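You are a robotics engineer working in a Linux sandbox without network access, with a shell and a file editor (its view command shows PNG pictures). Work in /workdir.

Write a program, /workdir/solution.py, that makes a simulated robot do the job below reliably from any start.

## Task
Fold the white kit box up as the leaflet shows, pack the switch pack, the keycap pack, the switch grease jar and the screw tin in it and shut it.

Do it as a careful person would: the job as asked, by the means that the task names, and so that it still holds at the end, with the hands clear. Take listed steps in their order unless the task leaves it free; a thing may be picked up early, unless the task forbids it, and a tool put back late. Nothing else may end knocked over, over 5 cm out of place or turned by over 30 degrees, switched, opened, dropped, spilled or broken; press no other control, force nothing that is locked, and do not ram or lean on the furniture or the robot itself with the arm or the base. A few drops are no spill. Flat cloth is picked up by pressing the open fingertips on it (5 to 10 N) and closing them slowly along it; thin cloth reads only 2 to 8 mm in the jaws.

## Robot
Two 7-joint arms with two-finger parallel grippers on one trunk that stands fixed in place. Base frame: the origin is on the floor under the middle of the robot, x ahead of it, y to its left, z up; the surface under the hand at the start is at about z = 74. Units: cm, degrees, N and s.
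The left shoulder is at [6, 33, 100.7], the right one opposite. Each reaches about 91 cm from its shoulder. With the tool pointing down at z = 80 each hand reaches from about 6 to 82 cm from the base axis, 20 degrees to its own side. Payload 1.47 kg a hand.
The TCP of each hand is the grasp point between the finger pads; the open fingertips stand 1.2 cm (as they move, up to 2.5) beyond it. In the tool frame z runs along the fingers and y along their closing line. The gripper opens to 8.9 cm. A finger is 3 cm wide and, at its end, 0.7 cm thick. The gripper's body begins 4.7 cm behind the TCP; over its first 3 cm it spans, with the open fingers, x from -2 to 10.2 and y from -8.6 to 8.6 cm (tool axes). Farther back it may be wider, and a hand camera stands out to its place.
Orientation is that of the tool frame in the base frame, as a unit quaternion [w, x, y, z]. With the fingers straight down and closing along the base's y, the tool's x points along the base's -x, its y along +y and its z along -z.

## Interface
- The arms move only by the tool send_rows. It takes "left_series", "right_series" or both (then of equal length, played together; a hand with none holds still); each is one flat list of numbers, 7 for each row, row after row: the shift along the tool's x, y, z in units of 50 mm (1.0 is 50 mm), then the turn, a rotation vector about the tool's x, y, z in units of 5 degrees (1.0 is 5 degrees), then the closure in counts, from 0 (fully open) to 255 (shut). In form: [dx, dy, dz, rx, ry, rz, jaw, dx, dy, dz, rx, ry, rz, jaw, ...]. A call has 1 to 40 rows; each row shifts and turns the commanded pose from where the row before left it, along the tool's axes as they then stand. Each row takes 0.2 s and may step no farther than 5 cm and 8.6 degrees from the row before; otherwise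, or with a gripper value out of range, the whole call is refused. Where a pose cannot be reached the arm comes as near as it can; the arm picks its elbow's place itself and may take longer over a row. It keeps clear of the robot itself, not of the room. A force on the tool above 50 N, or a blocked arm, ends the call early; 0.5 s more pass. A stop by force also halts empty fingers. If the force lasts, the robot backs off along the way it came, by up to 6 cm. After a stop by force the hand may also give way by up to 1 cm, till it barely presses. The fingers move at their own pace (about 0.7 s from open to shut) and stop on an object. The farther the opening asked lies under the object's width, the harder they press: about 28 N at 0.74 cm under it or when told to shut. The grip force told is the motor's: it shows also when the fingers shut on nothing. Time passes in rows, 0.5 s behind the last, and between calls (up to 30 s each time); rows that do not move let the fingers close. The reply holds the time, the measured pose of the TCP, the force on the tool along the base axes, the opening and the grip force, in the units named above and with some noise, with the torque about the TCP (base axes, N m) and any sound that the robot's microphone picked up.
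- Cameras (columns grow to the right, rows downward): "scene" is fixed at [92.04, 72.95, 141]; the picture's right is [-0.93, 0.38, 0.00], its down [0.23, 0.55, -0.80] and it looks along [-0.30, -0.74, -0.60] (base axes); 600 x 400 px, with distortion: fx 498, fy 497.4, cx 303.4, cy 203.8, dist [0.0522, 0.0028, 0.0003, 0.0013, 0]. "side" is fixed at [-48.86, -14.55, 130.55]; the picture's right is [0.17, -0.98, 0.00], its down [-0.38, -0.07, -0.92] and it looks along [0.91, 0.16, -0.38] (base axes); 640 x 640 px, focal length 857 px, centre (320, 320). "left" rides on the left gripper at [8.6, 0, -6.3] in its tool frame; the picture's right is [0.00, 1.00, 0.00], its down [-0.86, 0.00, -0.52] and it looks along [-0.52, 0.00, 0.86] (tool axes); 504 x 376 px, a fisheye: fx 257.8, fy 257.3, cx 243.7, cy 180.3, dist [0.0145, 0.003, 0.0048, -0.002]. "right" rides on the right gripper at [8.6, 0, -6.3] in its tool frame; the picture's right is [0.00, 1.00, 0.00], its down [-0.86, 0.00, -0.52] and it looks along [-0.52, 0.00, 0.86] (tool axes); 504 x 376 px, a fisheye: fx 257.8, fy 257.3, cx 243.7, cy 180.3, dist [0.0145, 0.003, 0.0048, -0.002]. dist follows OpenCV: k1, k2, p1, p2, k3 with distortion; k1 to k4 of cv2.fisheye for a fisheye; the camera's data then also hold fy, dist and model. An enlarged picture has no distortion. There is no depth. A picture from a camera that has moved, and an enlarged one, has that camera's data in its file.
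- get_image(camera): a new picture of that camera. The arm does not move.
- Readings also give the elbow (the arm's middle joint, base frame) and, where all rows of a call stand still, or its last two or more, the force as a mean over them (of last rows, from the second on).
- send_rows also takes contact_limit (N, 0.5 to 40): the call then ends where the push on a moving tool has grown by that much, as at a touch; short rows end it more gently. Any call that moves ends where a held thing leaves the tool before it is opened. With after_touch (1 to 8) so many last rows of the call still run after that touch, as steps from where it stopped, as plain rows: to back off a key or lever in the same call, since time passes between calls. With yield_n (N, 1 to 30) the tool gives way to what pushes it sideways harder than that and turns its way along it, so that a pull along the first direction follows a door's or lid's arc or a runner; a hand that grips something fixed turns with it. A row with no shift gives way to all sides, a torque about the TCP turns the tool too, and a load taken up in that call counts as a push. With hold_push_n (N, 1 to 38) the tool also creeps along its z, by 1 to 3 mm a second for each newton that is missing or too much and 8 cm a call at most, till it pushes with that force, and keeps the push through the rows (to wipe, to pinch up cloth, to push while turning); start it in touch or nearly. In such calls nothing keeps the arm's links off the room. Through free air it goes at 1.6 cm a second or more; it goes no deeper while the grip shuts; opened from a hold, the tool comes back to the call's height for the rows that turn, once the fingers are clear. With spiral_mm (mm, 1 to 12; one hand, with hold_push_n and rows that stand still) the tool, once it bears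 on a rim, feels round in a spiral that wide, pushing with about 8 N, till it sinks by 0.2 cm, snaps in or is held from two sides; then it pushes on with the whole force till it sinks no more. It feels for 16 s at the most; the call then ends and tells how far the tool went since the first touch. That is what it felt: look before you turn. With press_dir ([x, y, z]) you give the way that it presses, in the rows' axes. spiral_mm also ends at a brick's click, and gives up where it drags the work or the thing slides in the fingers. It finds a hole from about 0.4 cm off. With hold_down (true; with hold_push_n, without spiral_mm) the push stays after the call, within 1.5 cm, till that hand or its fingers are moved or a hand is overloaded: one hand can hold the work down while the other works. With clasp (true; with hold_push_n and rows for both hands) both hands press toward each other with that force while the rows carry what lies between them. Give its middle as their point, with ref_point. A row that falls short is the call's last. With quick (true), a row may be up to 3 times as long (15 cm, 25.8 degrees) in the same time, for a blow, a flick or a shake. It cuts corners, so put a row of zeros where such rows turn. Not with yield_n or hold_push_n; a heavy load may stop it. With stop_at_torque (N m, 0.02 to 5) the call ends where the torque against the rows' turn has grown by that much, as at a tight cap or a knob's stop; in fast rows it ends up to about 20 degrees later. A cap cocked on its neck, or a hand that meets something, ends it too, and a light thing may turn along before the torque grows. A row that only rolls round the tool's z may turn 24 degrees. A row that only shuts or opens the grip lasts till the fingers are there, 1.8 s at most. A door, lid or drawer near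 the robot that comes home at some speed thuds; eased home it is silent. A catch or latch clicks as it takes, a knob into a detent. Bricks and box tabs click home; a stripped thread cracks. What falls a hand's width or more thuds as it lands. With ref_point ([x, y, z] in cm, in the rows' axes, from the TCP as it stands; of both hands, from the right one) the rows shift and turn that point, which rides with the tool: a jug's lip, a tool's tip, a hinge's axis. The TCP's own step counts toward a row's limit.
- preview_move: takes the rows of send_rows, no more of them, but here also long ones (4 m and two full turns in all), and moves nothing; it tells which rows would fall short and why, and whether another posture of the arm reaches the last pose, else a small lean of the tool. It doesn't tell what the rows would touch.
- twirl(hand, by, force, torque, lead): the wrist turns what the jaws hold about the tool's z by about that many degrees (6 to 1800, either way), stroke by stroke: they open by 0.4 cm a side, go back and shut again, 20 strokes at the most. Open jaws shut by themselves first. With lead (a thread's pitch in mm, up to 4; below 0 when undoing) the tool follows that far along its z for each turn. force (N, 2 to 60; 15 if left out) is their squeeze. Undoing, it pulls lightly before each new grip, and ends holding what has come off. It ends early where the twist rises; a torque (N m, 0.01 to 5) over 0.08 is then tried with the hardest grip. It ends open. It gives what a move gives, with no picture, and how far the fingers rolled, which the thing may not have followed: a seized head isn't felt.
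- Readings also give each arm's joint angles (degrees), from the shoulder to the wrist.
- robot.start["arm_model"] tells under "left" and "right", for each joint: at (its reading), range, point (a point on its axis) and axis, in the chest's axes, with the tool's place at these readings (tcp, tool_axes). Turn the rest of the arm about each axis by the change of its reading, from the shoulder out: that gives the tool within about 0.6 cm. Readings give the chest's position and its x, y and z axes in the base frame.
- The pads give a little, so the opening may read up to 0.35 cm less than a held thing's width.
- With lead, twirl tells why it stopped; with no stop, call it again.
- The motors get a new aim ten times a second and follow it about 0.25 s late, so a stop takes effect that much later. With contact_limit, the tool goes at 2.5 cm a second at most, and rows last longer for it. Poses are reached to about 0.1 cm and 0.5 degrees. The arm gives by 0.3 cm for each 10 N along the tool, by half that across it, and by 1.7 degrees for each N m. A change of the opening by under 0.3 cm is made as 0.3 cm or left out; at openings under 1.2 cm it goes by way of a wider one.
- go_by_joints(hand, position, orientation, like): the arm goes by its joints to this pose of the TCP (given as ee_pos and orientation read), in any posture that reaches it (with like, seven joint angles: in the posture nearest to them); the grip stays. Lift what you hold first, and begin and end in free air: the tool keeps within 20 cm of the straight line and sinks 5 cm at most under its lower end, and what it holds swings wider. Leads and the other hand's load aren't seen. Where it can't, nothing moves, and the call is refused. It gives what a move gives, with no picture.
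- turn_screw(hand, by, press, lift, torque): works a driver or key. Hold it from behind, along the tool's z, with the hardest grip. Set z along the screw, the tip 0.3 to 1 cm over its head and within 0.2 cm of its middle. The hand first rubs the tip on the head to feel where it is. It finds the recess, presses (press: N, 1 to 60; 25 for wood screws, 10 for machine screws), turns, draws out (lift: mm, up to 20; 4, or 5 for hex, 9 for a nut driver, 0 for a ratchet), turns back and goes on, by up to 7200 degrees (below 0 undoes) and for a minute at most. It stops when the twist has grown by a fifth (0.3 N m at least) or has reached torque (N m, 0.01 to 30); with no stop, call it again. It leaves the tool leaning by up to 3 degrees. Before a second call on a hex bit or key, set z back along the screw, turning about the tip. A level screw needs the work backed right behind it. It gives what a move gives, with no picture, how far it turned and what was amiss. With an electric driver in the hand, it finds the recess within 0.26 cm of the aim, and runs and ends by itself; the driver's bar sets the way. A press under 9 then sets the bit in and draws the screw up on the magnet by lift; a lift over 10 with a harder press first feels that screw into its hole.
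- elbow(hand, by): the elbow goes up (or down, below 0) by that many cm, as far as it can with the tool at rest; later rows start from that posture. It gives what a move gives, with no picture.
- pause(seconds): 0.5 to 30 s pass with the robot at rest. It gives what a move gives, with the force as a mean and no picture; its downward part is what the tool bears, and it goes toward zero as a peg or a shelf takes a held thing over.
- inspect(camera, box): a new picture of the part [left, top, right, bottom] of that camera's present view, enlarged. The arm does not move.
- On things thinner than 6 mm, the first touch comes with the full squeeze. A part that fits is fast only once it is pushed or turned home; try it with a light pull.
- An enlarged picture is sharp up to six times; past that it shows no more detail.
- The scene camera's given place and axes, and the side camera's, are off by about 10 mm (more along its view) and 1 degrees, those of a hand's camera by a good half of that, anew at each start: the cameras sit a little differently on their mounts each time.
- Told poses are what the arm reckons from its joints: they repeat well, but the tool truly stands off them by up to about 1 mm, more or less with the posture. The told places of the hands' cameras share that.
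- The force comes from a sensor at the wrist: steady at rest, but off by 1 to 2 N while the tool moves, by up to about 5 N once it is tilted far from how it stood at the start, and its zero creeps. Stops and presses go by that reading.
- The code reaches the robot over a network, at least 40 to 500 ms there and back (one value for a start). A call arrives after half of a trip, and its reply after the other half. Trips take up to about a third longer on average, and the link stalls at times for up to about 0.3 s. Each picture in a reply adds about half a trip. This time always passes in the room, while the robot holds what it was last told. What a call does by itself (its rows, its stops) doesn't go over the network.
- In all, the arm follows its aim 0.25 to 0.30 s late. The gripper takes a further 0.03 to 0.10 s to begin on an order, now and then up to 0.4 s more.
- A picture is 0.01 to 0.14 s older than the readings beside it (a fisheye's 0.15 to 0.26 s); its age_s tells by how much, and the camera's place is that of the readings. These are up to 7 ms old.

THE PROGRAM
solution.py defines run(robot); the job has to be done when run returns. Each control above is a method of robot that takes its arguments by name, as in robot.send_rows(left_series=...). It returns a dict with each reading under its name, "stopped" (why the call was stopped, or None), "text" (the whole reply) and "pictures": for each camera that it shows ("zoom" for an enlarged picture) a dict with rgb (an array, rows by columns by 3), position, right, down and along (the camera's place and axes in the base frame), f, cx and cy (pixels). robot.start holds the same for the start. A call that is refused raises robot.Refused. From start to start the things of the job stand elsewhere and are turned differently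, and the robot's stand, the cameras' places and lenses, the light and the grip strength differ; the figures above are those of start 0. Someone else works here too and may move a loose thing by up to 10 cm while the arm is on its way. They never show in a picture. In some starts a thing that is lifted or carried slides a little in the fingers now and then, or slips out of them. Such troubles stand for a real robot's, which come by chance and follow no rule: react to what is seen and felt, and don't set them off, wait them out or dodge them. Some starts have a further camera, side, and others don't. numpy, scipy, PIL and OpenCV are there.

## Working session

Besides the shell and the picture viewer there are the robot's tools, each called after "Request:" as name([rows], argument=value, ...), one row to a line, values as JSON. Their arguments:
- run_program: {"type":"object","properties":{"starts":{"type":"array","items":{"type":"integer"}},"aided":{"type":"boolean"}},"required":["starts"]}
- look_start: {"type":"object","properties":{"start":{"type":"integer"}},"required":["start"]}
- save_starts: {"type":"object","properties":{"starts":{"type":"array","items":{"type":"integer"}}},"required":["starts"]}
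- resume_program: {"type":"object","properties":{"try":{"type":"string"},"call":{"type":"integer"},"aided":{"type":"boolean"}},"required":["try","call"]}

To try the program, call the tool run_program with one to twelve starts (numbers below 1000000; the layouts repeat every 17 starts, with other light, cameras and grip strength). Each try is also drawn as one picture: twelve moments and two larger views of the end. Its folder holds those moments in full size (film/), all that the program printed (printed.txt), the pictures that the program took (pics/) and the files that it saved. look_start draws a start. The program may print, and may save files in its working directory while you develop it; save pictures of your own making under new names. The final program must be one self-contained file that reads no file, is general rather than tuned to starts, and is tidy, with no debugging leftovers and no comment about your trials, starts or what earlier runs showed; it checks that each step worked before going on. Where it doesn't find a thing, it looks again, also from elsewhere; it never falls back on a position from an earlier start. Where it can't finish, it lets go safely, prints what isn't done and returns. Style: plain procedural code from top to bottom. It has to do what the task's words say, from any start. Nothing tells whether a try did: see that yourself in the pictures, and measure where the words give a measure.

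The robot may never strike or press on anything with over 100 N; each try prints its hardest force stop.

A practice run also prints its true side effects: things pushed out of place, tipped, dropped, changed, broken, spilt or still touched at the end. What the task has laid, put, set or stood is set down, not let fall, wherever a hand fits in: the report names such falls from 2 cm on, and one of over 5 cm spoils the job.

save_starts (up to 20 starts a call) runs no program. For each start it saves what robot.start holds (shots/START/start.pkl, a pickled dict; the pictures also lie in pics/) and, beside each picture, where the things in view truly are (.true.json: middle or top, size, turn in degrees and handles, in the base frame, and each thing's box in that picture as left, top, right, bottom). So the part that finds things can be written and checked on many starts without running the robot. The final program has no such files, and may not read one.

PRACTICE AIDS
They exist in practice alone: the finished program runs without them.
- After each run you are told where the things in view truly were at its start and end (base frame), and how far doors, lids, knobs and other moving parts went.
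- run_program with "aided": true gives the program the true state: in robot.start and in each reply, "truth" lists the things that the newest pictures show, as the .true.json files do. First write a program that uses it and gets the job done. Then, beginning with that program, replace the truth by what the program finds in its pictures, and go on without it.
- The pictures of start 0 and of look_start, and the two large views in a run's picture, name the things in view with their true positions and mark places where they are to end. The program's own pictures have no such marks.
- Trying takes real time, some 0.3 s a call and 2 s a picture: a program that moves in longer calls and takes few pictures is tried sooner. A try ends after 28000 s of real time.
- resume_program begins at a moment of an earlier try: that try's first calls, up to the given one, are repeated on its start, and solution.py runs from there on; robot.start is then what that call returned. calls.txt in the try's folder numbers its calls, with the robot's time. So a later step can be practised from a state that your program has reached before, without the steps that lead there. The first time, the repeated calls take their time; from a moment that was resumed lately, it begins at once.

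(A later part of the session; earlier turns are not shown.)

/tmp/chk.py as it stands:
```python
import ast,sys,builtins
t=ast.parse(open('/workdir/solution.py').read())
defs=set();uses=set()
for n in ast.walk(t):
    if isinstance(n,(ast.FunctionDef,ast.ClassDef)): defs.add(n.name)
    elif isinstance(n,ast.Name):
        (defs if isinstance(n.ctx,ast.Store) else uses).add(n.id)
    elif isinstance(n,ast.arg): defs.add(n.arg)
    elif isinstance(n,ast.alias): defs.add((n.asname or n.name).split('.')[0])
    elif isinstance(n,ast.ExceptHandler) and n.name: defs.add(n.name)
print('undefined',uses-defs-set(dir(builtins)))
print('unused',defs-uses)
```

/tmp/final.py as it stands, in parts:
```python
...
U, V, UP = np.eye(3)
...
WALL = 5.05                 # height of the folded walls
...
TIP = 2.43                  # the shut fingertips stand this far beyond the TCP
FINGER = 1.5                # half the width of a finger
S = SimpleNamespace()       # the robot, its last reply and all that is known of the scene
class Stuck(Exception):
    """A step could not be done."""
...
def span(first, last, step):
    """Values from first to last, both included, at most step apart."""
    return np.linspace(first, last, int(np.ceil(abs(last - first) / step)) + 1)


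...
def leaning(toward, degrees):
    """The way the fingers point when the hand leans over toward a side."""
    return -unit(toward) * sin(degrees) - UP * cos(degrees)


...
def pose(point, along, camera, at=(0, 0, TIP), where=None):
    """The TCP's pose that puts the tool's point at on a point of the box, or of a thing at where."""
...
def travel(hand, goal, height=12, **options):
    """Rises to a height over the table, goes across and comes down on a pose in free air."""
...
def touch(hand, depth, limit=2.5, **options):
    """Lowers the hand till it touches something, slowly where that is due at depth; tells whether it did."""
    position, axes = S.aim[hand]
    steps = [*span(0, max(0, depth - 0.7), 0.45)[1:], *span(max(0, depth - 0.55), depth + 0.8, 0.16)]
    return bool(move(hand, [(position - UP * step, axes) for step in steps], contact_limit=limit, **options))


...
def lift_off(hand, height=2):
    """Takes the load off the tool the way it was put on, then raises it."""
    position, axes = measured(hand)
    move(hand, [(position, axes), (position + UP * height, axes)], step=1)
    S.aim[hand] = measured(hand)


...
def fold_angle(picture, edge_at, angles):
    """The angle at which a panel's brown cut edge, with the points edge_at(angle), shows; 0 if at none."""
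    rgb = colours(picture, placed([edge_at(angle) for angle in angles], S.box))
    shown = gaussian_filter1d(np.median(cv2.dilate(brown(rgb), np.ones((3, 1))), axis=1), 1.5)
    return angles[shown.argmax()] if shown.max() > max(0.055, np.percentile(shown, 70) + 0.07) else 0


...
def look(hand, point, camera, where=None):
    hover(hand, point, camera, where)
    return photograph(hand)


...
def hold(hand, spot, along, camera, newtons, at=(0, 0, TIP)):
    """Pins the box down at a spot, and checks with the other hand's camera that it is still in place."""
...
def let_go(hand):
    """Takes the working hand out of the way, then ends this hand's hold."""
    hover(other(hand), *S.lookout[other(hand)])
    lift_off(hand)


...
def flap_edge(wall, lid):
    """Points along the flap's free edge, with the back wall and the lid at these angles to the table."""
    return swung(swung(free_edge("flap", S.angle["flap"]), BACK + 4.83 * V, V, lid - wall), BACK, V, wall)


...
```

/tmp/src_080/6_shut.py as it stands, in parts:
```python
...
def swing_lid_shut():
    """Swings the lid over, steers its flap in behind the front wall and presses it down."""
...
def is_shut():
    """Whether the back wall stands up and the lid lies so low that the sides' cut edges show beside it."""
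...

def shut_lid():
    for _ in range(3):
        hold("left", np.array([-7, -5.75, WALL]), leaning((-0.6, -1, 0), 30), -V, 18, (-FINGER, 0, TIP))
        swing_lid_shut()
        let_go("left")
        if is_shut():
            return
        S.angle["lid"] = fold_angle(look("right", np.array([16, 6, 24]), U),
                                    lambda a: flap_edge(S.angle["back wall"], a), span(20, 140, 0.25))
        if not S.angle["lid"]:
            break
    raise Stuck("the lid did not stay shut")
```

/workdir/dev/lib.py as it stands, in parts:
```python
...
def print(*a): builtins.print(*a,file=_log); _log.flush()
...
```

Request:
run_program(starts=[714,4122,707,711], aided=true)

```text
start 714: the program ran to its end; ended at 1115 s after 551 calls; force stops 1, the hardest at 50 N; side effects: none; picture: runs/082_start714/film.png
truly, at the start (base frame, cm): white kit box middle [52.8, -9.9, 74.1], turned -123.0 degrees; switch pack middle [75.5, 6.0, 74.9], turned 62.0 degrees; white kit box inside top [53.0, -10.0, 74.3], turned -123.0 degrees; keycap pack middle [67.8, 19.0, 74.8], turned 1.0 degrees; switch grease jar middle [58.3, 11.6, 75.0], turned -107.0 degrees; screw tin middle [72.2, 11.8, 74.8], turned -147.0 degrees; white kit box right back ear middle [53.2, -25.1, 74.1], turned to 0.0 degrees (shut 90.0, open 0.0); white kit box right side middle [46.0, -20.5, 74.1], turned to 0.0 degrees (shut 90.0, open 0.0); white kit box right lid wing middle [60.9, -28.7, 74.1], turned to 0.0 degrees (shut 90.0, open 0.0); white kit box back wall middle [60.0, -14.6, 74.1], turned to -0.0 degrees (shut 90.0, open 0.0); white kit box lid middle [66.8, -18.9, 74.1], turned to -0.0 degrees (shut 90.0, open 0.0); white kit box right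 front ear middle [38.7, -15.8, 74.1], turned to -0.0 degrees (shut 90.0, open 0.0); white kit box lid flap middle [73.2, -23.0, 74.1], turned to 0.0 degrees (shut 90.0, open 0.0); white kit box left front ear middle [52.2, 5.3, 74.1], turned to -0.0 degrees (shut 90.0, open 0.0); white kit box front wall middle [45.6, -5.3, 74.1], turned to -0.0 degrees (shut 90.0, open 0.0); white kit box wall top middle [43.3, -3.8, 74.1], turned to -0.0 degrees (shut 90.0, open 0.0)
truly, at the end (base frame, cm): white kit box middle [41.9, -6.8, 74.1], turned -128.0 degrees; switch pack middle [45.3, -2.7, 75.2], turned 142.0 degrees; white kit box inside top [42.0, -6.9, 74.3], turned -128.0 degrees; keycap pack middle [43.1, -6.9, 75.1], turned 143.0 degrees; switch grease jar middle [37.5, -9.9, 75.3], turned -118.0 degrees; screw tin middle [40.6, -12.4, 75.1], turned -155.0 degrees; white kit box right lid wing middle [36.2, -14.7, 77.3], turned to 87.7 degrees (shut 90.0, open 0.0); white kit box right side middle [35.6, -14.8, 76.6], turned to 89.5 degrees (shut 90.0, open 0.0); white kit box right back ear middle [41.9, -16.3, 76.6], turned to 89.4 degrees (shut 90.0, open 0.0); white kit box lid middle [42.5, -7.2, 79.1], turned to 91.5 degrees (shut 90.0, open 0.0); white kit box wall top middle [37.3, -3.2, 79.0], turned to 81.2 degrees (shut 90.0, open 0.0); white kit box right front ear middle [32.8, -8.9, 76.6], turned to 89.6 degrees (shut 90.0, open 0.0); white kit box back wall middle [46.8, -10.6, 76.6], turned to 87.3 degrees (shut 90.0, open 0.0); white kit box lid flap middle [37.9, -3.7, 77.2], turned to 87.9 degrees (shut 90.0, open 0.0); white kit box inner wall middle [37.6, -3.4, 76.7], turned to 97.8 degrees (shut 90.0, open 0.0); white kit box front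 wall middle [37.0, -3.0, 76.6], turned to 89.5 degrees (shut 90.0, open 0.0)
truly, parts that move: white kit box right back ear turns from 90 (shut) to 0 (open) degrees: 0 at the start, -5.4 to 172 on the way, 89.4 at the end; white kit box right side turns from 90 (shut) to 0 (open) degrees: 0 at the start, 0 to 137.1 on the way, 89.5 at the end; white kit box right lid wing turns from 90 (shut) to 0 (open) degrees: 0 at the start, 0 to 140.5 on the way, 87.7 at the end; white kit box back wall turns from 90 (shut) to 0 (open) degrees: -0 at the start, -0.4 to 87.3 on the way, 87.3 at the end; white kit box lid turns from 90 (shut) to 0 (open) degrees: -0 at the start, -0.1 to 92.9 on the way, 91.5 at the end; white kit box right front ear turns from 90 (shut) to 0 (open) degrees: -0 at the start, -5.4 to 129.4 on the way, 89.6 at the end; white kit box lid flap turns from 90 (shut) to 0 (open) degrees: 0 at the start, 0 to 127.4 on the way, 87.9 at the end; white kit box left front ear turns from 90 (shut) to 0 (open) degrees: -0 at the start, -9.3 to 128.6 on the way, 89.6 at the end

start 4122: the program ran to its end; ended at 1052 s after 578 calls; force stops 1, the hardest at 50 N; side effects: none; picture: runs/082_start4122/film.png
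truly, at the start (base frame, cm): white kit box middle [50.3, -27.3, 74.1], turned -149.0 degrees; switch pack middle [65.8, -13.8, 74.9], turned 46.0 degrees; white kit box inside top [50.3, -27.5, 74.3], turned -149.0 degrees; keycap pack middle [80.5, -1.3, 74.8], turned -22.0 degrees; switch grease jar middle [61.8, -1.2, 75.0], turned 152.0 degrees; screw tin middle [68.3, -5.1, 74.8], turned 82.0 degrees; white kit box front wall middle [45.8, -20.0, 74.1], turned to -0.0 degrees (shut 90.0, open 0.0); white kit box right side middle [39.5, -33.8, 74.1], turned to 0.0 degrees (shut 90.0, open 0.0); white kit box back wall middle [54.7, -34.7, 74.1], turned to -0.0 degrees (shut 90.0, open 0.0); white kit box wall top middle [44.4, -17.6, 74.1], turned to -0.0 degrees (shut 90.0, open 0.0); white kit box right front ear middle [35.0, -26.3, 74.1], turned to -0.0 degrees (shut 90.0, open 0.0); white kit box inner wall middle [43.0, -15.3, 74.1], turned to -0.0 degrees (shut 90.0, open 0.0); white kit box right back ear middle [43.9, -41.1, 74.1], turned to 0.0 degrees (shut 90.0, open 0.0); white kit box left side middle [61.0, -20.8, 74.1], turned to 0.0 degrees (shut 90.0, open 0.0); white kit box left front ear middle [56.5, -13.4, 74.1], turned to -0.0 degrees (shut 90.0, open 0.0); white kit box lid middle [58.9, -41.6, 74.1], turned to -0.0 degrees (shut 90.0, open 0.0)
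truly, at the end (base frame, cm): white kit box middle [40.2, -19.8, 74.1], turned -140.0 degrees; switch pack middle [44.5, -16.7, 75.2], turned 131.0 degrees; white kit box inside top [40.3, -20.0, 74.3], turned -140.0 degrees; keycap pack middle [41.4, -20.1, 75.1], turned 132.0 degrees; switch grease jar middle [35.2, -21.9, 75.3], turned 142.0 degrees; screw tin middle [37.9, -25.1, 75.1], turned 79.0 degrees; white kit box right lid wing middle [33.0, -26.5, 77.3], turned to 87.7 degrees (shut 90.0, open 0.0); white kit box lid middle [40.7, -20.4, 79.1], turned to 91.4 degrees (shut 90.0, open 0.0); white kit box right side middle [32.5, -26.4, 76.6], turned to 89.5 degrees (shut 90.0, open 0.0); white kit box right back ear middle [38.3, -29.1, 76.6], turned to 89.4 degrees (shut 90.0, open 0.0); white kit box right front ear middle [30.9, -20.1, 76.6], turned to 89.6 degrees (shut 90.0, open 0.0); white kit box wall top middle [36.4, -15.4, 79.0], turned to 81.9 degrees (shut 90.0, open 0.0); white kit box back wall middle [44.3, -24.6, 76.6], turned to 87.2 degrees (shut 90.0, open 0.0); white kit box lid flap middle [37.0, -16.0, 77.2], turned to 88.1 degrees (shut 90.0, open 0.0); white kit box inner wall middle [36.7, -15.7, 76.7], turned to 97.1 degrees (shut 90.0, open 0.0); white kit box front wall middle [36.2, -15.1, 76.6], turned to 89.4 degrees (shut 90.0, open 0.0)
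truly, parts that move: white kit box front wall turns from 90 (shut) to 0 (open) degrees: -0 at the start, -0.1 to 90 on the way, 89.4 at the end; white kit box right side turns from 90 (shut) to 0 (open) degrees: 0 at the start, 0 to 138.6 on the way, 89.5 at the end; white kit box back wall turns from 90 (shut) to 0 (open) degrees: -0 at the start, -0.4 to 87.2 on the way, 87.2 at the end; white kit box wall top turns from 90 (shut) to 0 (open) degrees: -0 at the start, -0.3 to 98.1 on the way, 81.9 at the end; white kit box right front ear turns from 90 (shut) to 0 (open) degrees: -0 at the start, -8.4 to 128.4 on the way, 89.6 at the end; white kit box inner wall turns from 90 (shut) to 0 (open) degrees: -0 at the start, -0 to 109.2 on the way, 97.1 at the end; white kit box right back ear turns from 90 (shut) to 0 (open) degrees: 0 at the start, -8.4 to 170.2 on the way, 89.4 at the end; white kit box left side turns from 90 (shut) to 0 (open) degrees: 0 at the start, 0 to 137.1 on the way, 89.5 at the end

start 707: the program ran to its end; ended at 1210 s after 581 calls; force stops 1, the hardest at 50 N; side effects: none; picture: runs/082_start707/film.png
truly, at the start (base frame, cm): white kit box middle [51.4, -8.5, 74.1], turned -124.0 degrees; switch pack middle [84.7, 17.5, 74.9], turned 153.0 degrees; white kit box inside top [51.6, -8.6, 74.3], turned -124.0 degrees; keycap pack middle [70.6, 19.6, 74.8], turned -62.0 degrees; switch grease jar middle [69.2, 8.7, 75.0], turned -55.0 degrees; screw tin middle [73.4, 1.8, 74.8], turned 36.0 degrees; white kit box front wall middle [44.3, -3.8, 74.1], turned to -0.0 degrees (shut 90.0, open 0.0); white kit box right side middle [44.5, -19.0, 74.1], turned to 0.0 degrees (shut 90.0, open 0.0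); white kit box right front ear middle [37.2, -14.1, 74.1], turned to -0.0 degrees (shut 90.0, open 0.0); white kit box wall top middle [42.0, -2.3, 74.1], turned to -0.0 degrees (shut 90.0, open 0.0); white kit box inner wall middle [39.7, -0.8, 74.1], turned to -0.0 degrees (shut 90.0, open 0.0); white kit box back wall middle [58.6, -13.3, 74.1], turned to -0.0 degrees (shut 90.0, open 0.0); white kit box right back ear middle [51.6, -23.7, 74.1], turned to 0.0 degrees (shut 90.0, open 0.0); white kit box left side middle [58.4, 1.9, 74.1], turned to 0.0 degrees (shut 90.0, open 0.0); white kit box left front ear middle [51.1, 6.8, 74.1], turned to -0.0 degrees (shut 90.0, open 0.0); white kit box lid middle [65.3, -17.7, 74.1], turned to -0.0 degrees (shut 90.0, open 0.0)
truly, at the end (base frame, cm): white kit box middle [45.7, -9.2, 74.1], turned -130.0 degrees; switch pack middle [49.3, -5.1, 75.2], turned 141.0 degrees; white kit box inside top [45.8, -9.3, 74.3], turned -130.0 degrees; keycap pack middle [46.9, -9.1, 75.1], turned -39.0 degrees; switch grease jar middle [41.2, -11.9, 75.3], turned -67.0 degrees; screw tin middle [44.3, -14.6, 75.1], turned 39.0 degrees; white kit box right lid wing middle [39.8, -17.0, 77.3], turned to 87.8 degrees (shut 90.0, open 0.0); white kit box right side middle [39.2, -17.0, 76.6], turned to 89.5 degrees (shut 90.0, open 0.0); white kit box lid middle [46.3, -9.6, 79.0], turned to 91.7 degrees (shut 90.0, open 0.0); white kit box right back ear middle [45.5, -18.7, 76.6], turned to 89.4 degrees (shut 90.0, open 0.0); white kit box right front ear middle [36.6, -11.0, 76.6], turned to 89.6 degrees (shut 90.0, open 0.0); white kit box wall top middle [41.2, -5.4, 79.0], turned to 82.3 degrees (shut 90.0, open 0.0);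 white kit box back wall middle [50.5, -13.2, 76.6], turned to 87.3 degrees (shut 90.0, open 0.0); white kit box lid flap middle [41.8, -6.0, 77.2], turned to 87.8 degrees (shut 90.0, open 0.0); white kit box inner wall middle [41.5, -5.7, 76.7], turned to 96.8 degrees (shut 90.0, open 0.0); white kit box front wall middle [40.9, -5.2, 76.6], turned to 89.4 degrees (shut 90.0, open 0.0)
truly, parts that move: white kit box front wall turns from 90 (shut) to 0 (open) degrees: -0 at the start, -0 to 89.9 on the way, 89.4 at the end; white kit box right side turns from 90 (shut) to 0 (open) degrees: 0 at the start, 0 to 138.8 on the way, 89.5 at the end; white kit box right front ear turns from 90 (shut) to 0 (open) degrees: -0 at the start, -9 to 126.6 on the way, 89.6 at the end; white kit box wall top turns from 90 (shut) to 0 (open) degrees: -0 at the start, -0.5 to 97.9 on the way, 82.3 at the end; white kit box inner wall turns from 90 (shut) to 0 (open) degrees: -0 at the start, -0.5 to 109.3 on the way, 96.8 at the end; white kit box back wall turns from 90 (shut) to 0 (open) degrees: -0 at the start, -0.2 to 87.3 on the way, 87.3 at the end; white kit box right back ear turns from 90 (shut) to 0 (open) degrees: 0 at the start, -8.9 to 168.8 on the way, 89.4 at the end; white kit box left side turns from 90 (shut) to 0 (open) degrees: 0 at the start, 0 to 137.5 on the way, 89.5 at the end

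start 711: the program ran to its end; ended at 1408 s after 615 calls; force stops 1, the hardest at 50 N; side effects: none; picture: runs/082_start711/film.png
truly, at the start (base frame, cm): white kit box middle [57.4, -11.5, 74.1], turned -135.0 degrees; switch pack middle [72.0, 15.6, 74.9], turned -156.0 degrees; white kit box inside top [57.5, -11.6, 74.3], turned -135.0 degrees; keycap pack middle [82.7, 13.5, 74.8], turned -166.0 degrees; switch grease jar middle [71.7, 5.4, 75.0], turned -75.0 degrees; screw tin middle [76.3, 22.5, 74.8], turned -79.0 degrees; white kit box right front ear middle [42.3, -14.2, 74.1], turned to -0.0 degrees (shut 90.0, open 0.0); white kit box right side middle [48.5, -20.4, 74.1], turned to 0.0 degrees (shut 90.0, open 0.0); white kit box front wall middle [51.3, -5.4, 74.1], turned to -0.0 degrees (shut 90.0, open 0.0); white kit box wall top middle [49.3, -3.5, 74.1], turned to -0.0 degrees (shut 90.0, open 0.0); white kit box right back ear middle [54.5, -26.4, 74.1], turned to 0.0 degrees (shut 90.0, open 0.0); white kit box inner wall middle [47.4, -1.6, 74.1], turned to -0.0 degrees (shut 90.0, open 0.0); white kit box back wall middle [63.4, -17.6, 74.1], turned to -0.0 degrees (shut 90.0, open 0.0); white kit box left front ear middle [60.0, 3.6, 74.1], turned to -0.0 degrees (shut 90.0, open 0.0); white kit box right lid wing middle [61.2, -31.5, 74.1], turned to 0.0 degrees (shut 90.0, open 0.0); white kit box lid middle [69.1, -23.2, 74.1], turned to -0.0 degrees (shut 90.0, open 0.0)
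truly, at the end (base frame, cm): white kit box middle [44.5, -10.3, 74.1], turned -129.0 degrees; switch pack middle [48.2, -6.6, 75.2], turned 141.0 degrees; white kit box inside top [44.6, -10.4, 74.3], turned -129.0 degrees; keycap pack middle [45.6, -10.4, 75.1], turned -39.0 degrees; switch grease jar middle [39.8, -13.0, 75.3], turned -78.0 degrees; screw tin middle [43.0, -16.0, 75.1], turned -75.0 degrees; white kit box right lid wing middle [38.6, -18.1, 77.3], turned to 87.8 degrees (shut 90.0, open 0.0); white kit box right side middle [38.1, -18.2, 76.6], turned to 89.5 degrees (shut 90.0, open 0.0); white kit box right back ear middle [44.3, -19.8, 76.6], turned to 89.4 degrees (shut 90.0, open 0.0); white kit box lid middle [45.1, -10.8, 79.1], turned to 91.6 degrees (shut 90.0, open 0.0); white kit box right front ear middle [35.4, -12.2, 76.6], turned to 89.6 degrees (shut 90.0, open 0.0); white kit box wall top middle [40.0, -6.6, 79.0], turned to 82.3 degrees (shut 90.0, open 0.0); white kit box back wall middle [49.4, -14.3, 76.6], turned to 87.3 degrees (shut 90.0, open 0.0); white kit box lid flap middle [40.6, -7.1, 77.2], turned to 87.9 degrees (shut 90.0, open 0.0); white kit box inner wall middle [40.3, -6.8, 76.7], turned to 96.8 degrees (shut 90.0, open 0.0); white kit box front wall middle [39.7, -6.4, 76.6], turned to 89.4 degrees (shut 90.0, open 0.0)
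truly, parts that move: white kit box right front ear turns from 90 (shut) to 0 (open) degrees: -0 at the start, -10 to 129.8 on the way, 89.6 at the end; white kit box right side turns from 90 (shut) to 0 (open) degrees: 0 at the start, 0 to 139.3 on the way, 89.5 at the end; white kit box front wall turns from 90 (shut) to 0 (open) degrees: -0 at the start, -0 to 92 on the way, 89.4 at the end; white kit box wall top turns from 90 (shut) to 0 (open) degrees: -0 at the start, -0.5 to 98.1 on the way, 82.3 at the end; white kit box right back ear turns from 90 (shut) to 0 (open) degrees: 0 at the start, -10 to 169.7 on the way, 89.4 at the end; white kit box inner wall turns from 90 (shut) to 0 (open) degrees: -0 at the start, -0.5 to 107.8 on the way, 96.8 at the end; white kit box back wall turns from 90 (shut) to 0 (open) degrees: -0 at the start, -0.1 to 87.3 on the way, 87.3 at the end; white kit box left front ear turns from 90 (shut) to 0 (open) degrees: -0 at the start, -10.2 to 128.9 on the way, 89.6 at the end
What the left hand held slipped out of its fingers.
```

```bash
cd /workdir && cp /tmp/final.py solution.py; for r in runs/082_*; do echo "## $r"; awk '/^=== STEP 8/{k=1} k' $r/log.txt | grep -E "FINE|>>|Stuck|Error|is_shut  ->|bear" | cut -c1-260; done; dev/sum.sh 082
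```

```text
## runs/082_start4122
  bear left tip [-6.87 -7.2   4.58] F [ 1.43  0.87 15.7 ] q [42.9, 19.3, 9.4, 128.4, 68.8, 11.6, 120.0]
FINE held t 976.3 bw=32.8 fw=89.5 iw=97.2 llw=89.3 l=-1.0 lf=75.9 rlw=85.0 wt=81.9 tipL [-6.86 -7.29  4.55] FL [ 1.51 -0.4  18.  ] tipR [20.09 18.86 16.97] FR [-0.75  0.66  0.8 ]
FINE swung t 1003.1 bw=32.8 fw=89.5 iw=97.1 llw=89.2 l=92.0 lf=87.5 rlw=87.7 wt=81.9 tipL [-6.89 -7.33  4.49] FL [ 1.51 -0.4  16.9 ] tipR [ 4.42 -4.36 13.  ] FR [-1.25  0.7   0.6 ]
FINE hover t 1007.0 bw=32.8 fw=89.5 iw=97.1 llw=89.2 l=91.6 lf=87.9 rlw=87.7 wt=81.9 tipL [-6.89 -7.34  4.48] FL [ 1.38 -0.55 17.9 ] tipR [19.94 19.01 17.01] FR [-1.1   0.57  0.9 ]
FINE left off t 1008.5 bw=32.8 fw=89.4 iw=97.1 llw=89.2 l=91.4 lf=88.1 rlw=87.7 wt=81.9 tipL [-6.88 -7.38  6.14] FL [ 0.71  1.11 -0.2 ] tipR [19.93 19.03 16.99] FR [-0.89  0.65  1.1 ]
} is_shut  -> True call 573 t 1017.8 bw=87 fw=89 iw=97 lbe~89 lfe=90 llw=89 ls~90 l=91 lf=88 rbe~89 rfe=90 rlw=88 rs~90 wt=82
FINE looked t 1017.8 bw=87.2 fw=89.4 iw=97.1 llw=89.2 l=91.4 lf=88.1 rlw=87.7 wt=81.9 tipL [ 0.   -0.03 17.04] FL [0.4  0.31 0.3 ] tipR [19.91 19.04 16.98] FR [-1.02  0.5   0.8 ]
FINE 30s t 1048.5 bw=87.2 fw=89.4 iw=97.1 llw=89.2 l=91.4 lf=88.1 rlw=87.7 wt=81.9 tipL [ 0.   -0.03 17.03] FL [0.34 0.23 0.1 ] tipR [19.91 19.04 16.98] FR [-1.11  0.71  0.8 ]
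>> 577 ['right hand out of reach, approached as far as the arm can: row 10 (row 10: the arm would meet the other arm; short by 3.1 cm and 3.0 degrees)']
>> 578 ['stopped in row 3 (left hand): the force on the tool passed its limit at 50 N (the readings are from after the stop) (hand on the other arm); the commanded pose is now the measured one']
    raise Stuck(f"the {hand} hand ran into something")
<run_path>.Stuck: the right hand ran into something
## runs/082_start707
  bear left tip [-6.8  -7.2   4.51] F [ 0.08  1.34 15.  ] q [50.8, 12.8, -10.5, 136.5, 82.3, 16.5, 108.3]
FINE held t 1117.6 bw=34.1 fw=89.5 iw=96.9 llw=88.2 l=0.5 lf=75.4 rlw=86.3 wt=82.2 tipL [-6.81 -7.19  4.5 ] FL [ 0.14  0.62 16.2 ] tipR [20.22 18.77 17.03] FR [-0.02 -0.14  0.  ]
  >> 559 ['stopped in row 11 (right hand): the held thing left the tool; the commanded pose is now the measured one']
  >> 560 ['stopped in row 3 (right hand): the held thing left the tool; the commanded pose is now the measured one']
FINE swung t 1150.3 bw=34.1 fw=89.5 iw=96.8 llw=88.2 l=92.1 lf=87.5 rlw=87.7 wt=82.3 tipL [-6.83 -7.39  4.31] FL [-1.34 -0.56 16.8 ] tipR [ 4.48 -4.13 13.02] FR [ 0.09 -0.44 -0.1 ]
FINE hover t 1161.4 bw=34.1 fw=89.5 iw=96.8 llw=88.2 l=91.8 lf=87.7 rlw=87.7 wt=82.3 tipL [-6.82 -7.39  4.29] FL [-1.14 -0.66 18.2 ] tipR [19.97 18.98 17.04] FR [ 0.11 -0.3  -0.1 ]
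FINE left off t 1163.3 bw=34.1 fw=89.4 iw=96.8 llw=88.2 l=91.7 lf=87.8 rlw=87.7 wt=82.3 tipL [-6.85 -7.48  5.88] FL [-0.58  1.2   1.  ] tipR [19.97 19.   17.01] FR [ 0.19 -0.23  0.  ]
} is_shut  -> True call 576 t 1172.9 bw=87 fw=89 iw=97 lbe~89 lfe=90 llw=88 ls~90 l=92 lf=88 rbe~89 rfe=90 rlw=88 rs~90 wt=82
FINE looked t 1172.9 bw=87.3 fw=89.4 iw=96.8 llw=88.2 l=91.7 lf=87.8 rlw=87.8 wt=82.3 tipL [ 0.05 -0.01 17.06] FL [-0.95  0.39  0.8 ] tipR [19.98 18.99 17.01] FR [-0.06 -0.56  0.  ]
FINE 30s t 1204.6 bw=87.3 fw=89.4 iw=96.8 llw=88.2 l=91.7 lf=87.8 rlw=87.8 wt=82.3 tipL [ 0.05 -0.01 17.06] FL [-1.09  0.4   0.6 ] tipR [19.98 18.99 17.01] FR [ 0.16 -0.52  0.4 ]
>> 580 ['right hand out of reach, approached as far as the arm can: row 10 (row 10: the arm would meet the other arm; short by 3.1 cm and 3.0 degrees)']
>> 581 ['stopped in row 3 (right hand): the force on the tool passed its limit at 50 N (the readings are from after the stop) (hand on the other arm); the commanded pose is now the measured one']
    raise Stuck(f"the {hand} hand ran into something")
<run_path>.Stuck: the right hand ran into something
## runs/082_start711
  bear left tip [-6.83 -7.23  4.6 ] F [-1.02  1.11 15.1 ] q [33.2, 12.5, 10.6, 137.3, 78.8, 11.0, 111.7]
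FINE held t 1313.6 bw=33.8 fw=89.5 iw=97.0 llw=89.4 l=0.5 lf=76.1 rlw=85.7 wt=82.1 tipL [-6.83 -7.22  4.58] FL [-0.92  0.03 17.1 ] tipR [20.12 18.98 17.02] FR [-0.44 -0.73  0.8 ]
FINE swung t 1345.0 bw=33.8 fw=89.5 iw=96.9 llw=89.3 l=92.1 lf=87.4 rlw=87.7 wt=82.2 tipL [-6.81 -7.35  4.51] FL [-0.34 -1.17 17.7 ] tipR [ 4.34 -4.08 12.92] FR [-0.2  -0.55  0.7 ]
FINE hover t 1356.0 bw=33.8 fw=89.5 iw=96.9 llw=89.3 l=91.8 lf=87.7 rlw=87.7 wt=82.2 tipL [-6.82 -7.34  4.5 ] FL [-0.54 -1.08 17.9 ] tipR [19.96 19.02 16.93] FR [-0.51 -0.8   0.9 ]
FINE left off t 1358.3 bw=33.8 fw=89.4 iw=96.8 llw=89.3 l=91.6 lf=87.9 rlw=87.7 wt=82.3 tipL [-6.76 -7.33  6.28] FL [-0.23  0.45  0.8 ] tipR [19.96 19.04 16.95] FR [-0.37 -0.81  0.8 ]
} is_shut  -> True call 610 t 1369.7 bw=87 fw=89 iw=97 lbe~89 lfe=90 llw=89 ls~90 l=92 lf=88 rbe~89 rfe=90 rlw=88 rs~90 wt=82
FINE looked t 1369.7 bw=87.3 fw=89.4 iw=96.8 llw=89.3 l=91.6 lf=87.9 rlw=87.8 wt=82.3 tipL [ 0.    0.04 17.01] FL [-0.67  0.36  0.5 ] tipR [19.96 19.04 16.95] FR [-0.51 -0.8   0.9 ]
FINE 30s t 1402.3 bw=87.3 fw=89.4 iw=96.8 llw=89.3 l=91.6 lf=87.9 rlw=87.8 wt=82.3 tipL [-0.    0.04 17.01] FL [-0.73  0.44  0.3 ] tipR [19.96 19.04 16.95] FR [-0.45 -0.88  0.9 ]
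>> 614 ['right hand out of reach, approached as far as the arm can: row 9 (row 9: the arm would meet the other arm; short by 0.4 cm and 0.0 degrees)']
>> 615 ['stopped in row 3 (right hand): the force on the tool passed its limit at 50 N (the readings are from after the stop) (hand on the other arm); the commanded pose is now the measured one']
    raise Stuck(f"the {hand} hand ran into something")
<run_path>.Stuck: the right hand ran into something
## runs/082_start714
  bear left tip [-6.72 -7.27  4.57] F [ 1.22  0.55 15.1 ] q [58.2, 6.3, -15.0, 144.8, 89.7, 13.8, 104.0]
FINE held t 1029.9 bw=32.6 fw=89.4 iw=97.9 llw=90.1 l=0.4 lf=74.7 rlw=82.2 wt=81.1 tipL [-6.72 -7.28  4.56] FL [ 1.87  0.68 16.8 ] tipR [20.13 19.06 16.97] FR [0.54 0.28 0.2 ]
FINE swung t 1059.2 bw=32.4 fw=89.5 iw=97.8 llw=90.1 l=91.9 lf=87.6 rlw=87.7 wt=81.2 tipL [-6.72 -7.55  4.36] FL [ 2.03 -1.34 17.6 ] tipR [ 4.24 -4.12 12.94] FR [0.58 0.56 0.2 ]
FINE hover t 1068.2 bw=32.4 fw=89.5 iw=97.8 llw=90.0 l=91.6 lf=87.9 rlw=87.7 wt=81.2 tipL [-6.73 -7.55  4.35] FL [ 1.69 -1.23 17.4 ] tipR [19.96 19.02 16.95] FR [0.6 0.2 0.7]
FINE left off t 1070.0 bw=32.4 fw=89.5 iw=97.8 llw=90.0 l=91.5 lf=87.9 rlw=87.7 wt=81.2 tipL [-6.75 -7.62  5.99] FL [0.69 0.91 0.4 ] tipR [19.96 19.04 17.05] FR [0.52 0.14 0.6 ]
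} is_shut  -> True call 546 t 1079.1 bw=87 fw=90 iw=98 lbe~89 lfe~90 llw=90 ls~90 l=92 lf=88 rbe=89 rfe=90 rlw=88 rs~90 wt=81
FINE looked t 1079.1 bw=87.3 fw=89.5 iw=97.8 llw=90.0 l=91.5 lf=87.9 rlw=87.7 wt=81.2 tipL [ 0.09 -0.04 17.04] FL [0.43 1.58 0.4 ] tipR [19.96 19.04 17.03] FR [0.62 0.34 0.4 ]
FINE 30s t 1110.6 bw=87.3 fw=89.5 iw=97.8 llw=90.0 l=91.5 lf=87.9 rlw=87.7 wt=81.2 tipL [ 0.09 -0.04 17.04] FL [0.31 1.74 0.3 ] tipR [19.96 19.04 17.04] FR [0.56 0.42 0.3 ]
>> 550 ['right hand out of reach, approached as far as the arm can: row 10 (row 10: the arm would meet the other arm; short by 3.1 cm and 3.0 degrees)']
>> 551 ['stopped in row 3 (left hand): the force on the tool passed its limit at 50 N (the readings are from after the stop); the commanded pose is now the measured one']
    raise Stuck(f"the {hand} hand ran into something")
<run_path>.Stuck: the right hand ran into something
082_start4122 h rs82 h ls81 h lfe68 lbe68 h rfe66 rbe66 h roll(89,96,63) lock(90,82,99) h lbe89 h rlw85 h llw89 h lf76 h rbe89 bw33 t t P t t P t P t t P h shut(87,91,88) [577 ['right hand out of reach, approached as far as the arm can: row 10 (row 10: the arm w] [578 ['stopped in row 3 (left hand): the force on the tool passed its limit at 50 N ] raise Stuck(f"the {hand} hand ran into something") <run_path>.Stuck: the right hand ran into something | 
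082_start707 h rs82 h ls81 h lfe67 lbe69 h rfe66 rbe67 h roll(89,95,65) lock(90,82,98) h lbe91 h rlw88 h llw88 h lf76 h rbe90 bw34 t t P t P t P t t P h [559 ['stopped in row 11 (right hand): the held thing left the tool; the commanded pose is ] [560 ['stopped in row 3 (right hand): the held thing left the tool; the commanded pose is n] shut(87,92,88) [580 ['right hand out of reach, approached as far as the arm can: row 10 (row 10: the arm w] [581 ['stopped in row 3 (right hand): the force on the tool passed its limit at 50 N ] raise Stuck(f"the {hand} hand ran into something") <run_path>.Stuck: the right hand ran into something | 
082_start711 h rs82 h ls82 h lfe68 lbe66 h rfe68 rbe68 h roll(89,95,65) lock(90,82,98) h lbe90 h rlw87 h llw90 h lf76 h rbe91 bw34 t t P t t P t t P t t [549 ['stopped in row 4 (left hand): the held thing left the tool; the commanded pose is no] t P h shut(87,92,88) [614 ['right hand out of reach, approached as far as the arm can: row 9 (row 9: the arm wou] [615 ['stopped in row 3 (right hand): the force on the tool passed its limit at 50 N ] raise Stuck(f"the {hand} hand ran into something") <run_path>.Stuck: the right hand ran into something | What the left hand held slipped out of its fingers.
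082_start714 h rs81 h ls82 h lfe67 lbe67 h rfe67 rbe67 h roll(89,96,64) lock(90,81,100) h lbe89 h rlw83 h llw90 h lf75 h rbe91 bw33 t t P t P t P t P h shut(87,92,88) [550 ['right hand out of reach, approached as far as the arm can: row 10 (row 10: the arm w] [551 ['stopped in row 3 (left hand): the force on the tool passed its limit at 50 N ] raise Stuck(f"the {hand} hand ran into something") <run_path>.Stuck: the right hand ran into something | 
```

```bash
cd /workdir && python - <<'E'
f='src/6_shut.py'; s=open(f).read()
i=s.index('def shut_lid():')
tail=s[s.index('raise Stuck("the lid did not stay shut")'):].split('\n',1)[1]
s=s[:i]+'''def press_lid():
    """Presses the lid home with the left fingers and holds it there, since a fresh crease springs back."""
    travel("left", pose((0, -3.5, WALL + 4), -UP, V))
    touch("left", 4.2, 6)
    S.reply = S.robot.pause(seconds=6)
    lift_off("left", 4)


def shut_lid():
    for _ in range(3):
        hold("left", np.array([-7, -5.75, WALL]), leaning((-0.6, -1, 0), 30), -V, 18, (-FINGER, 0, TIP))
        swing_lid_shut()
        let_go("left")
        if is_shut():
            break
        S.angle["lid"] = fold_angle(look("right", np.array([16, 6, 24]), U),
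                                    lambda a: flap_edge(S.angle["back wall"], a), span(20, 140, 0.25))
        if not S.angle["lid"]:      # the flap's edge is out of sight, down in the box
            break
    else:
        raise Stuck("the lid's flap did not go into the box")
    for _ in range(3):
        press_lid()
        if is_shut():
            return
    raise Stuck("the lid did not stay shut")
'''+tail
open(f,'w').write(s)
E
cat src/[0-9]_*.py > solution.py; cp solution.py /tmp/final.py; python /tmp/chk.py; awk 'length>120' solution.py; diff /tmp/solution_080.py solution.py; python -c "
for n in (5100,5108,5115,6003,7219,8346,9021,12345,23456,34567,45678,56789): print(n,n%17,end='; ')"
```

```text
undefined set()
unused {'run', 'moment', '_', 'half', 'slack', 'colour'}
1060c1060
<     """Scans the table beside the box for a thing; returns its place and the picture that shows it."""
---
>     """Scans the table beside the box for a thing; returns its place and the picture that shows it, or None."""
1067c1067
<     raise Stuck(f"the {name} was not found")
---
>     return None
1144c1144,1147
<     place, overview = find_thing(name)
---
>     found = find_thing(name)
>     if not found:
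>         raise Stuck(f"the {name} was not found")
>     place, overview = found
1189c1192
<     if opening("left") > 1 and measured("left")[0][2] > goal[0][2] + 2:
---
>     if opening("left") < 1 or measured("left")[0][2] > goal[0][2] + 2:
1192d1194
<     stood = opening("left") > 1
1195c1197
<     return stood
---
>     return True
1223c1225
<     """Sets the thing in the jaws down at its spot in the box, unless it slips out on the way."""
---
>     """Sets the thing in the jaws down at its spot in the box; returns False if it slips out on the way."""
1229,1230c1231,1232
<         if not carry(gripping(at(-15, -2), item.camera, 0, grip.width, CARRY)):
<             return
---
>         if opening("left") < 1 or not carry(gripping(at(-15, -2), item.camera, 0, grip.width, CARRY)):
>             return False
1234,1235c1236,1237
<         if set_down(grip, at(*item.spot), item.camera, CARD) or opening("left") < 1:
<             return
---
>         if set_down(grip, at(*item.spot), item.camera, CARD):
>             return True
1246a1249,1254
> def gained(before, after):
>     """Whether the box's contents show something new, beyond what a shift of a few millimetres explains."""
>     near = np.ones((7, 7))
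>     return np.sum((after > cv2.dilate(before, near) + 0.1) | (after < cv2.erode(before, near) - 0.1)) > 600
> 
> 
1250c1258
<     Returns the box's contents once they differ from those before.
---
>     A thing that slips out is looked for on the table first. Returns the box's new contents.
1253,1259c1261,1264
<         taken = take(name, tries)
<         if taken:
<             grip, pictures = taken
<             if not grip.direct:
<                 set_down(grip, free_spot(pictures), U, 0)
<                 continue
<             stow(name, grip)
---
>         grip, pictures = take(name, tries) or (None, None)
>         if grip and not grip.direct:
>             set_down(grip, free_spot(pictures), U, 0)
>         elif grip and (stow(name, grip) or not find_thing(name)):
1261c1266
<             if np.sum(abs(after - before) > 0.15) > 300:
---
>             if gained(before, after):
1324a1330,1337
> def press_lid():
>     """Presses the lid home with the left fingers and holds it there, since a fresh crease springs back."""
>     travel("left", pose((0, -3.5, WALL + 4), -UP, V))
>     touch("left", 4.2, 6)
>     S.reply = S.robot.pause(seconds=6)
>     lift_off("left", 4)
> 
> 
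1331c1344
<             return
---
>             break
1334c1347
<         if not S.angle["lid"]:
---
>         if not S.angle["lid"]:      # the flap's edge is out of sight, down in the box
1335a1349,1354
>     else:
>         raise Stuck("the lid's flap did not go into the box")
>     for _ in range(3):
>         press_lid()
>         if is_shut():
>             return
5100 0; 5108 8; 5115 15; 6003 2; 7219 11; 8346 16; 9021 11; 12345 3; 23456 13; 34567 6; 45678 16; 56789 9; 
```

Request:
run_program(starts=[5100,5108,5115,6003,7219,8346,9022,12345,23456,34567,45680,56789])

```text
start 5100: the program ran to its end; ended at 1039 s after 545 calls; force stops 0; side effects: none; picture: runs/083_start5100/film.png
truly, at the start (base frame, cm): white kit box middle [52.8, -9.9, 74.1], turned -123.0 degrees; switch pack middle [75.5, 6.0, 74.9], turned 62.0 degrees; white kit box inside top [53.0, -10.0, 74.3], turned -123.0 degrees; keycap pack middle [67.8, 19.0, 74.8], turned 1.0 degrees; switch grease jar middle [58.3, 11.6, 75.0], turned -107.0 degrees; screw tin middle [72.2, 11.8, 74.8], turned -147.0 degrees; white kit box right front ear middle [38.7, -15.8, 74.1], turned to -0.0 degrees (shut 90.0, open 0.0); white kit box right side middle [46.0, -20.5, 74.1], turned to 0.0 degrees (shut 90.0, open 0.0); white kit box front wall middle [45.6, -5.3, 74.1], turned to -0.0 degrees (shut 90.0, open 0.0); white kit box wall top middle [43.3, -3.8, 74.1], turned to -0.0 degrees (shut 90.0, open 0.0); white kit box inner wall middle [41.0, -2.4, 74.1], turned to -0.0 degrees (shut 90.0, open 0.0); white kit box right back ear middle [53.2, -25.1, 74.1], turned to 0.0 degrees (shut 90.0, open 0.0); white kit box back wall middle [60.0, -14.6, 74.1],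 turned to -0.0 degrees (shut 90.0, open 0.0); white kit box left front ear middle [52.2, 5.3, 74.1], turned to -0.0 degrees (shut 90.0, open 0.0); white kit box left side middle [59.6, 0.6, 74.1], turned to 0.0 degrees (shut 90.0, open 0.0); white kit box right lid wing middle [60.9, -28.7, 74.1], turned to 0.0 degrees (shut 90.0, open 0.0)
truly, at the end (base frame, cm): white kit box middle [41.3, -6.1, 74.1], turned -129.0 degrees; switch pack middle [44.7, -2.1, 75.2], turned 141.0 degrees; white kit box inside top [41.4, -6.3, 74.3], turned -129.0 degrees; keycap pack middle [42.4, -6.2, 75.1], turned 141.0 degrees; switch grease jar middle [36.9, -9.1, 75.3], turned -118.0 degrees; screw tin middle [40.1, -12.0, 75.1], turned -156.0 degrees; white kit box lid middle [41.8, -6.6, 78.6], turned to 95.7 degrees (shut 90.0, open 0.0); white kit box wall top middle [36.7, -2.5, 79.0], turned to 81.1 degrees (shut 90.0, open 0.0); white kit box back wall middle [46.2, -10.1, 76.6], turned to 87.6 degrees (shut 90.0, open 0.0); white kit box inner wall middle [37.0, -2.7, 76.7], turned to 97.9 degrees (shut 90.0, open 0.0); white kit box lid flap middle [37.4, -3.0, 76.3], turned to 83.9 degrees (shut 90.0, open 0.0); white kit box front wall middle [36.5, -2.3, 76.6], turned to 89.5 degrees (shut 90.0, open 0.0); white kit box left back ear middle [50.5, -4.0, 76.6], turned to 89.4 degrees (shut 90.0, open 0.0); white kit box left lid wing middle [47.8, 1.1, 76.8], turned to 89.7 degrees (shut 90.0, open 0.0); white kit box right back ear middle [41.1, -15.6, 76.6], turned to 89.4 degrees (shut 90.0, open 0.0); white kit box right lid wing middle [35.6, -14.1, 76.9], turned to 87.8 degrees (shut 90.0, open 0.0)
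truly, parts that move: white kit box right front ear turns from 90 (shut) to 0 (open) degrees: -0 at the start, -9 to 129.3 on the way, 89.6 at the end; white kit box right side turns from 90 (shut) to 0 (open) degrees: 0 at the start, 0 to 138.8 on the way, 89.7 at the end; white kit box front wall turns from 90 (shut) to 0 (open) degrees: -0 at the start, -0 to 92.8 on the way, 89.5 at the end; white kit box wall top turns from 90 (shut) to 0 (open) degrees: -0 at the start, -0.4 to 97.8 on the way, 81.1 at the end; white kit box inner wall turns from 90 (shut) to 0 (open) degrees: -0 at the start, -0.6 to 108.6 on the way, 97.9 at the end; white kit box right back ear turns from 90 (shut) to 0 (open) degrees: 0 at the start, -8.9 to 171.3 on the way, 89.4 at the end; white kit box back wall turns from 90 (shut) to 0 (open) degrees: -0 at the start, -0.6 to 87.6 on the way, 87.6 at the end; white kit box left front ear turns from 90 (shut) to 0 (open) degrees: -0 at the start, -7.6 to 129.5 on the way, 89.6 at the end
What the left hand held slipped out of its fingers.
The box is folded, packed and shut.

start 5108: the program ran to its end; ended at 1119 s after 597 calls; force stops 0; side effects: none; picture: runs/083_start5108/film.png
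truly, at the start (base frame, cm): white kit box middle [50.3, -27.3, 74.1], turned -149.0 degrees; switch pack middle [65.8, -13.8, 74.9], turned 46.0 degrees; white kit box inside top [50.3, -27.5, 74.3], turned -149.0 degrees; keycap pack middle [80.5, -1.3, 74.8], turned -22.0 degrees; switch grease jar middle [61.8, -1.2, 75.0], turned 152.0 degrees; screw tin middle [68.3, -5.1, 74.8], turned 82.0 degrees; white kit box right side middle [39.5, -33.8, 74.1], turned to 0.0 degrees (shut 90.0, open 0.0); white kit box front wall middle [45.8, -20.0, 74.1], turned to -0.0 degrees (shut 90.0, open 0.0); white kit box right front ear middle [35.0, -26.3, 74.1], turned to -0.0 degrees (shut 90.0, open 0.0); white kit box wall top middle [44.4, -17.6, 74.1], turned to -0.0 degrees (shut 90.0, open 0.0); white kit box inner wall middle [43.0, -15.3, 74.1], turned to -0.0 degrees (shut 90.0, open 0.0); white kit box right back ear middle [43.9, -41.1, 74.1], turned to 0.0 degrees (shut 90.0, open 0.0); white kit box back wall middle [54.7, -34.7, 74.1], turned to -0.0 degrees (shut 90.0, open 0.0); white kit box left side middle [61.0, -20.8, 74.1], turned to 0.0 degrees (shut 90.0, open 0.0); white kit box left front ear middle [56.5, -13.4, 74.1], turned to -0.0 degrees (shut 90.0, open 0.0); white kit box right lid wing middle [49.2, -47.7, 74.1], turned to 0.0 degrees (shut 90.0, open 0.0)
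truly, at the end (base frame, cm): white kit box middle [40.6, -19.2, 74.1], turned -139.0 degrees; switch pack middle [44.9, -15.9, 75.2], turned 131.0 degrees; white kit box inside top [40.8, -19.3, 74.3], turned -139.0 degrees; keycap pack middle [41.7, -19.6, 75.1], turned 130.0 degrees; switch grease jar middle [35.7, -21.1, 75.3], turned 138.0 degrees; screw tin middle [38.3, -24.7, 75.1], turned 75.0 degrees; white kit box lid middle [41.1, -19.7, 78.6], turned to 95.6 degrees (shut 90.0, open 0.0); white kit box wall top middle [36.8, -14.8, 79.0], turned to 81.0 degrees (shut 90.0, open 0.0); white kit box inner wall middle [37.1, -15.0, 76.7], turned to 98.1 degrees (shut 90.0, open 0.0); white kit box lid flap middle [37.4, -15.4, 76.3], turned to 84.0 degrees (shut 90.0, open 0.0); white kit box back wall middle [44.7, -24.0, 76.6], turned to 87.6 degrees (shut 90.0, open 0.0); white kit box front wall middle [36.6, -14.5, 76.6], turned to 89.5 degrees (shut 90.0, open 0.0); white kit box right lid wing middle [33.6, -26.0, 76.9], turned to 87.8 degrees (shut 90.0, open 0.0); white kit box right front ear middle [31.4, -19.5, 76.6], turned to 89.6 degrees (shut 90.0, open 0.0); white kit box left lid wing middle [48.4, -13.3, 76.9], turned to 88.9 degrees (shut 90.0, open 0.0); white kit box left front ear middle [42.3, -10.1, 76.6], turned to 89.6 degrees (shut 90.0, open 0.0)
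truly, parts that move: white kit box right side turns from 90 (shut) to 0 (open) degrees: 0 at the start, 0 to 137 on the way, 89.5 at the end; white kit box front wall turns from 90 (shut) to 0 (open) degrees: -0 at the start, -0.1 to 92.9 on the way, 89.5 at the end; white kit box right front ear turns from 90 (shut) to 0 (open) degrees: -0 at the start, -5 to 129.5 on the way, 89.6 at the end; white kit box wall top turns from 90 (shut) to 0 (open) degrees: -0 at the start, -0.9 to 97.7 on the way, 81 at the end; white kit box inner wall turns from 90 (shut) to 0 (open) degrees: -0 at the start, -0.6 to 109.1 on the way, 98.1 at the end; white kit box right back ear turns from 90 (shut) to 0 (open) degrees: 0 at the start, -5 to 169.5 on the way, 89.5 at the end; white kit box back wall turns from 90 (shut) to 0 (open) degrees: -0 at the start, -0.4 to 87.6 on the way, 87.6 at the end; white kit box left side turns from 90 (shut) to 0 (open) degrees: 0 at the start, 0 to 137.8 on the way, 89.5 at the end
The flap does not stand as it should yet.
The box is folded, packed and shut.

start 5115: the program ran to its end; ended at 1273 s after 586 calls; force stops 0; side effects: none; picture: runs/083_start5115/film.png
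truly, at the start (base frame, cm): white kit box middle [55.5, -7.6, 74.1], turned -157.0 degrees; switch pack middle [74.5, 23.6, 74.9], turned 94.0 degrees; white kit box inside top [55.6, -7.8, 74.3], turned -157.0 degrees; keycap pack middle [82.1, 11.1, 74.8], turned -25.0 degrees; switch grease jar middle [75.4, 7.6, 75.0], turned -103.0 degrees; screw tin middle [91.0, 22.0, 74.8], turned 138.0 degrees; white kit box right back ear middle [47.3, -20.4, 74.1], turned to 0.0 degrees (shut 90.0, open 0.0); white kit box right lid wing middle [51.7, -27.7, 74.1], turned to 0.0 degrees (shut 90.0, open 0.0); white kit box right side middle [43.9, -12.6, 74.1], turned to 0.0 degrees (shut 90.0, open 0.0); white kit box back wall middle [58.9, -15.5, 74.1], turned to -0.0 degrees (shut 90.0, open 0.0); white kit box lid middle [62.1, -22.9, 74.1], turned to -0.0 degrees (shut 90.0, open 0.0); white kit box right front ear middle [40.5, -4.6, 74.1], turned to -0.0 degrees (shut 90.0, open 0.0); white kit box lid flap middle [65.1, -29.9, 74.1], turned to 0.0 degrees (shut 90.0, open 0.0); white kit box front wall middle [52.1, 0.3, 74.1], turned to -0.0 degrees (shut 90.0, open 0.0); white kit box wall top middle [51.0, 2.8, 74.1], turned to -0.0 degrees (shut 90.0, open 0.0); white kit box left back ear middle [70.4, -10.5, 74.1], turned to 0.0 degrees (shut 90.0, open 0.0)
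truly, at the end (base frame, cm): white kit box middle [45.7, -9.6, 74.1], turned -130.0 degrees; switch pack middle [49.3, -5.8, 75.2], turned 140.0 degrees; white kit box inside top [45.8, -9.7, 74.3], turned -130.0 degrees; keycap pack middle [46.7, -9.7, 75.1], turned 140.0 degrees; switch grease jar middle [41.0, -12.3, 75.3], turned -109.0 degrees; screw tin middle [44.1, -15.2, 75.1], turned 125.0 degrees; white kit box lid middle [46.3, -10.0, 78.6], turned to 95.7 degrees (shut 90.0, open 0.0); white kit box wall top middle [41.2, -5.8, 79.0], turned to 80.9 degrees (shut 90.0, open 0.0); white kit box inner wall middle [41.5, -6.0, 76.7], turned to 98.1 degrees (shut 90.0, open 0.0); white kit box lid flap middle [41.9, -6.3, 76.3], turned to 83.9 degrees (shut 90.0, open 0.0); white kit box front wall middle [41.0, -5.6, 76.6], turned to 89.5 degrees (shut 90.0, open 0.0); white kit box back wall middle [50.5, -13.6, 76.6], turned to 87.6 degrees (shut 90.0, open 0.0); white kit box right front ear middle [36.6, -11.4, 76.6], turned to 89.6 degrees (shut 90.0, open 0.0); white kit box right lid wing middle [39.9, -17.4, 76.9], turned to 87.8 degrees (shut 90.0, open 0.0); white kit box left front ear middle [45.9, -0.3, 76.6], turned to 89.6 degrees (shut 90.0, open 0.0); white kit box left lid wing middle [52.3, -2.5, 76.9], turned to 90.4 degrees (shut 90.0, open 0.0)
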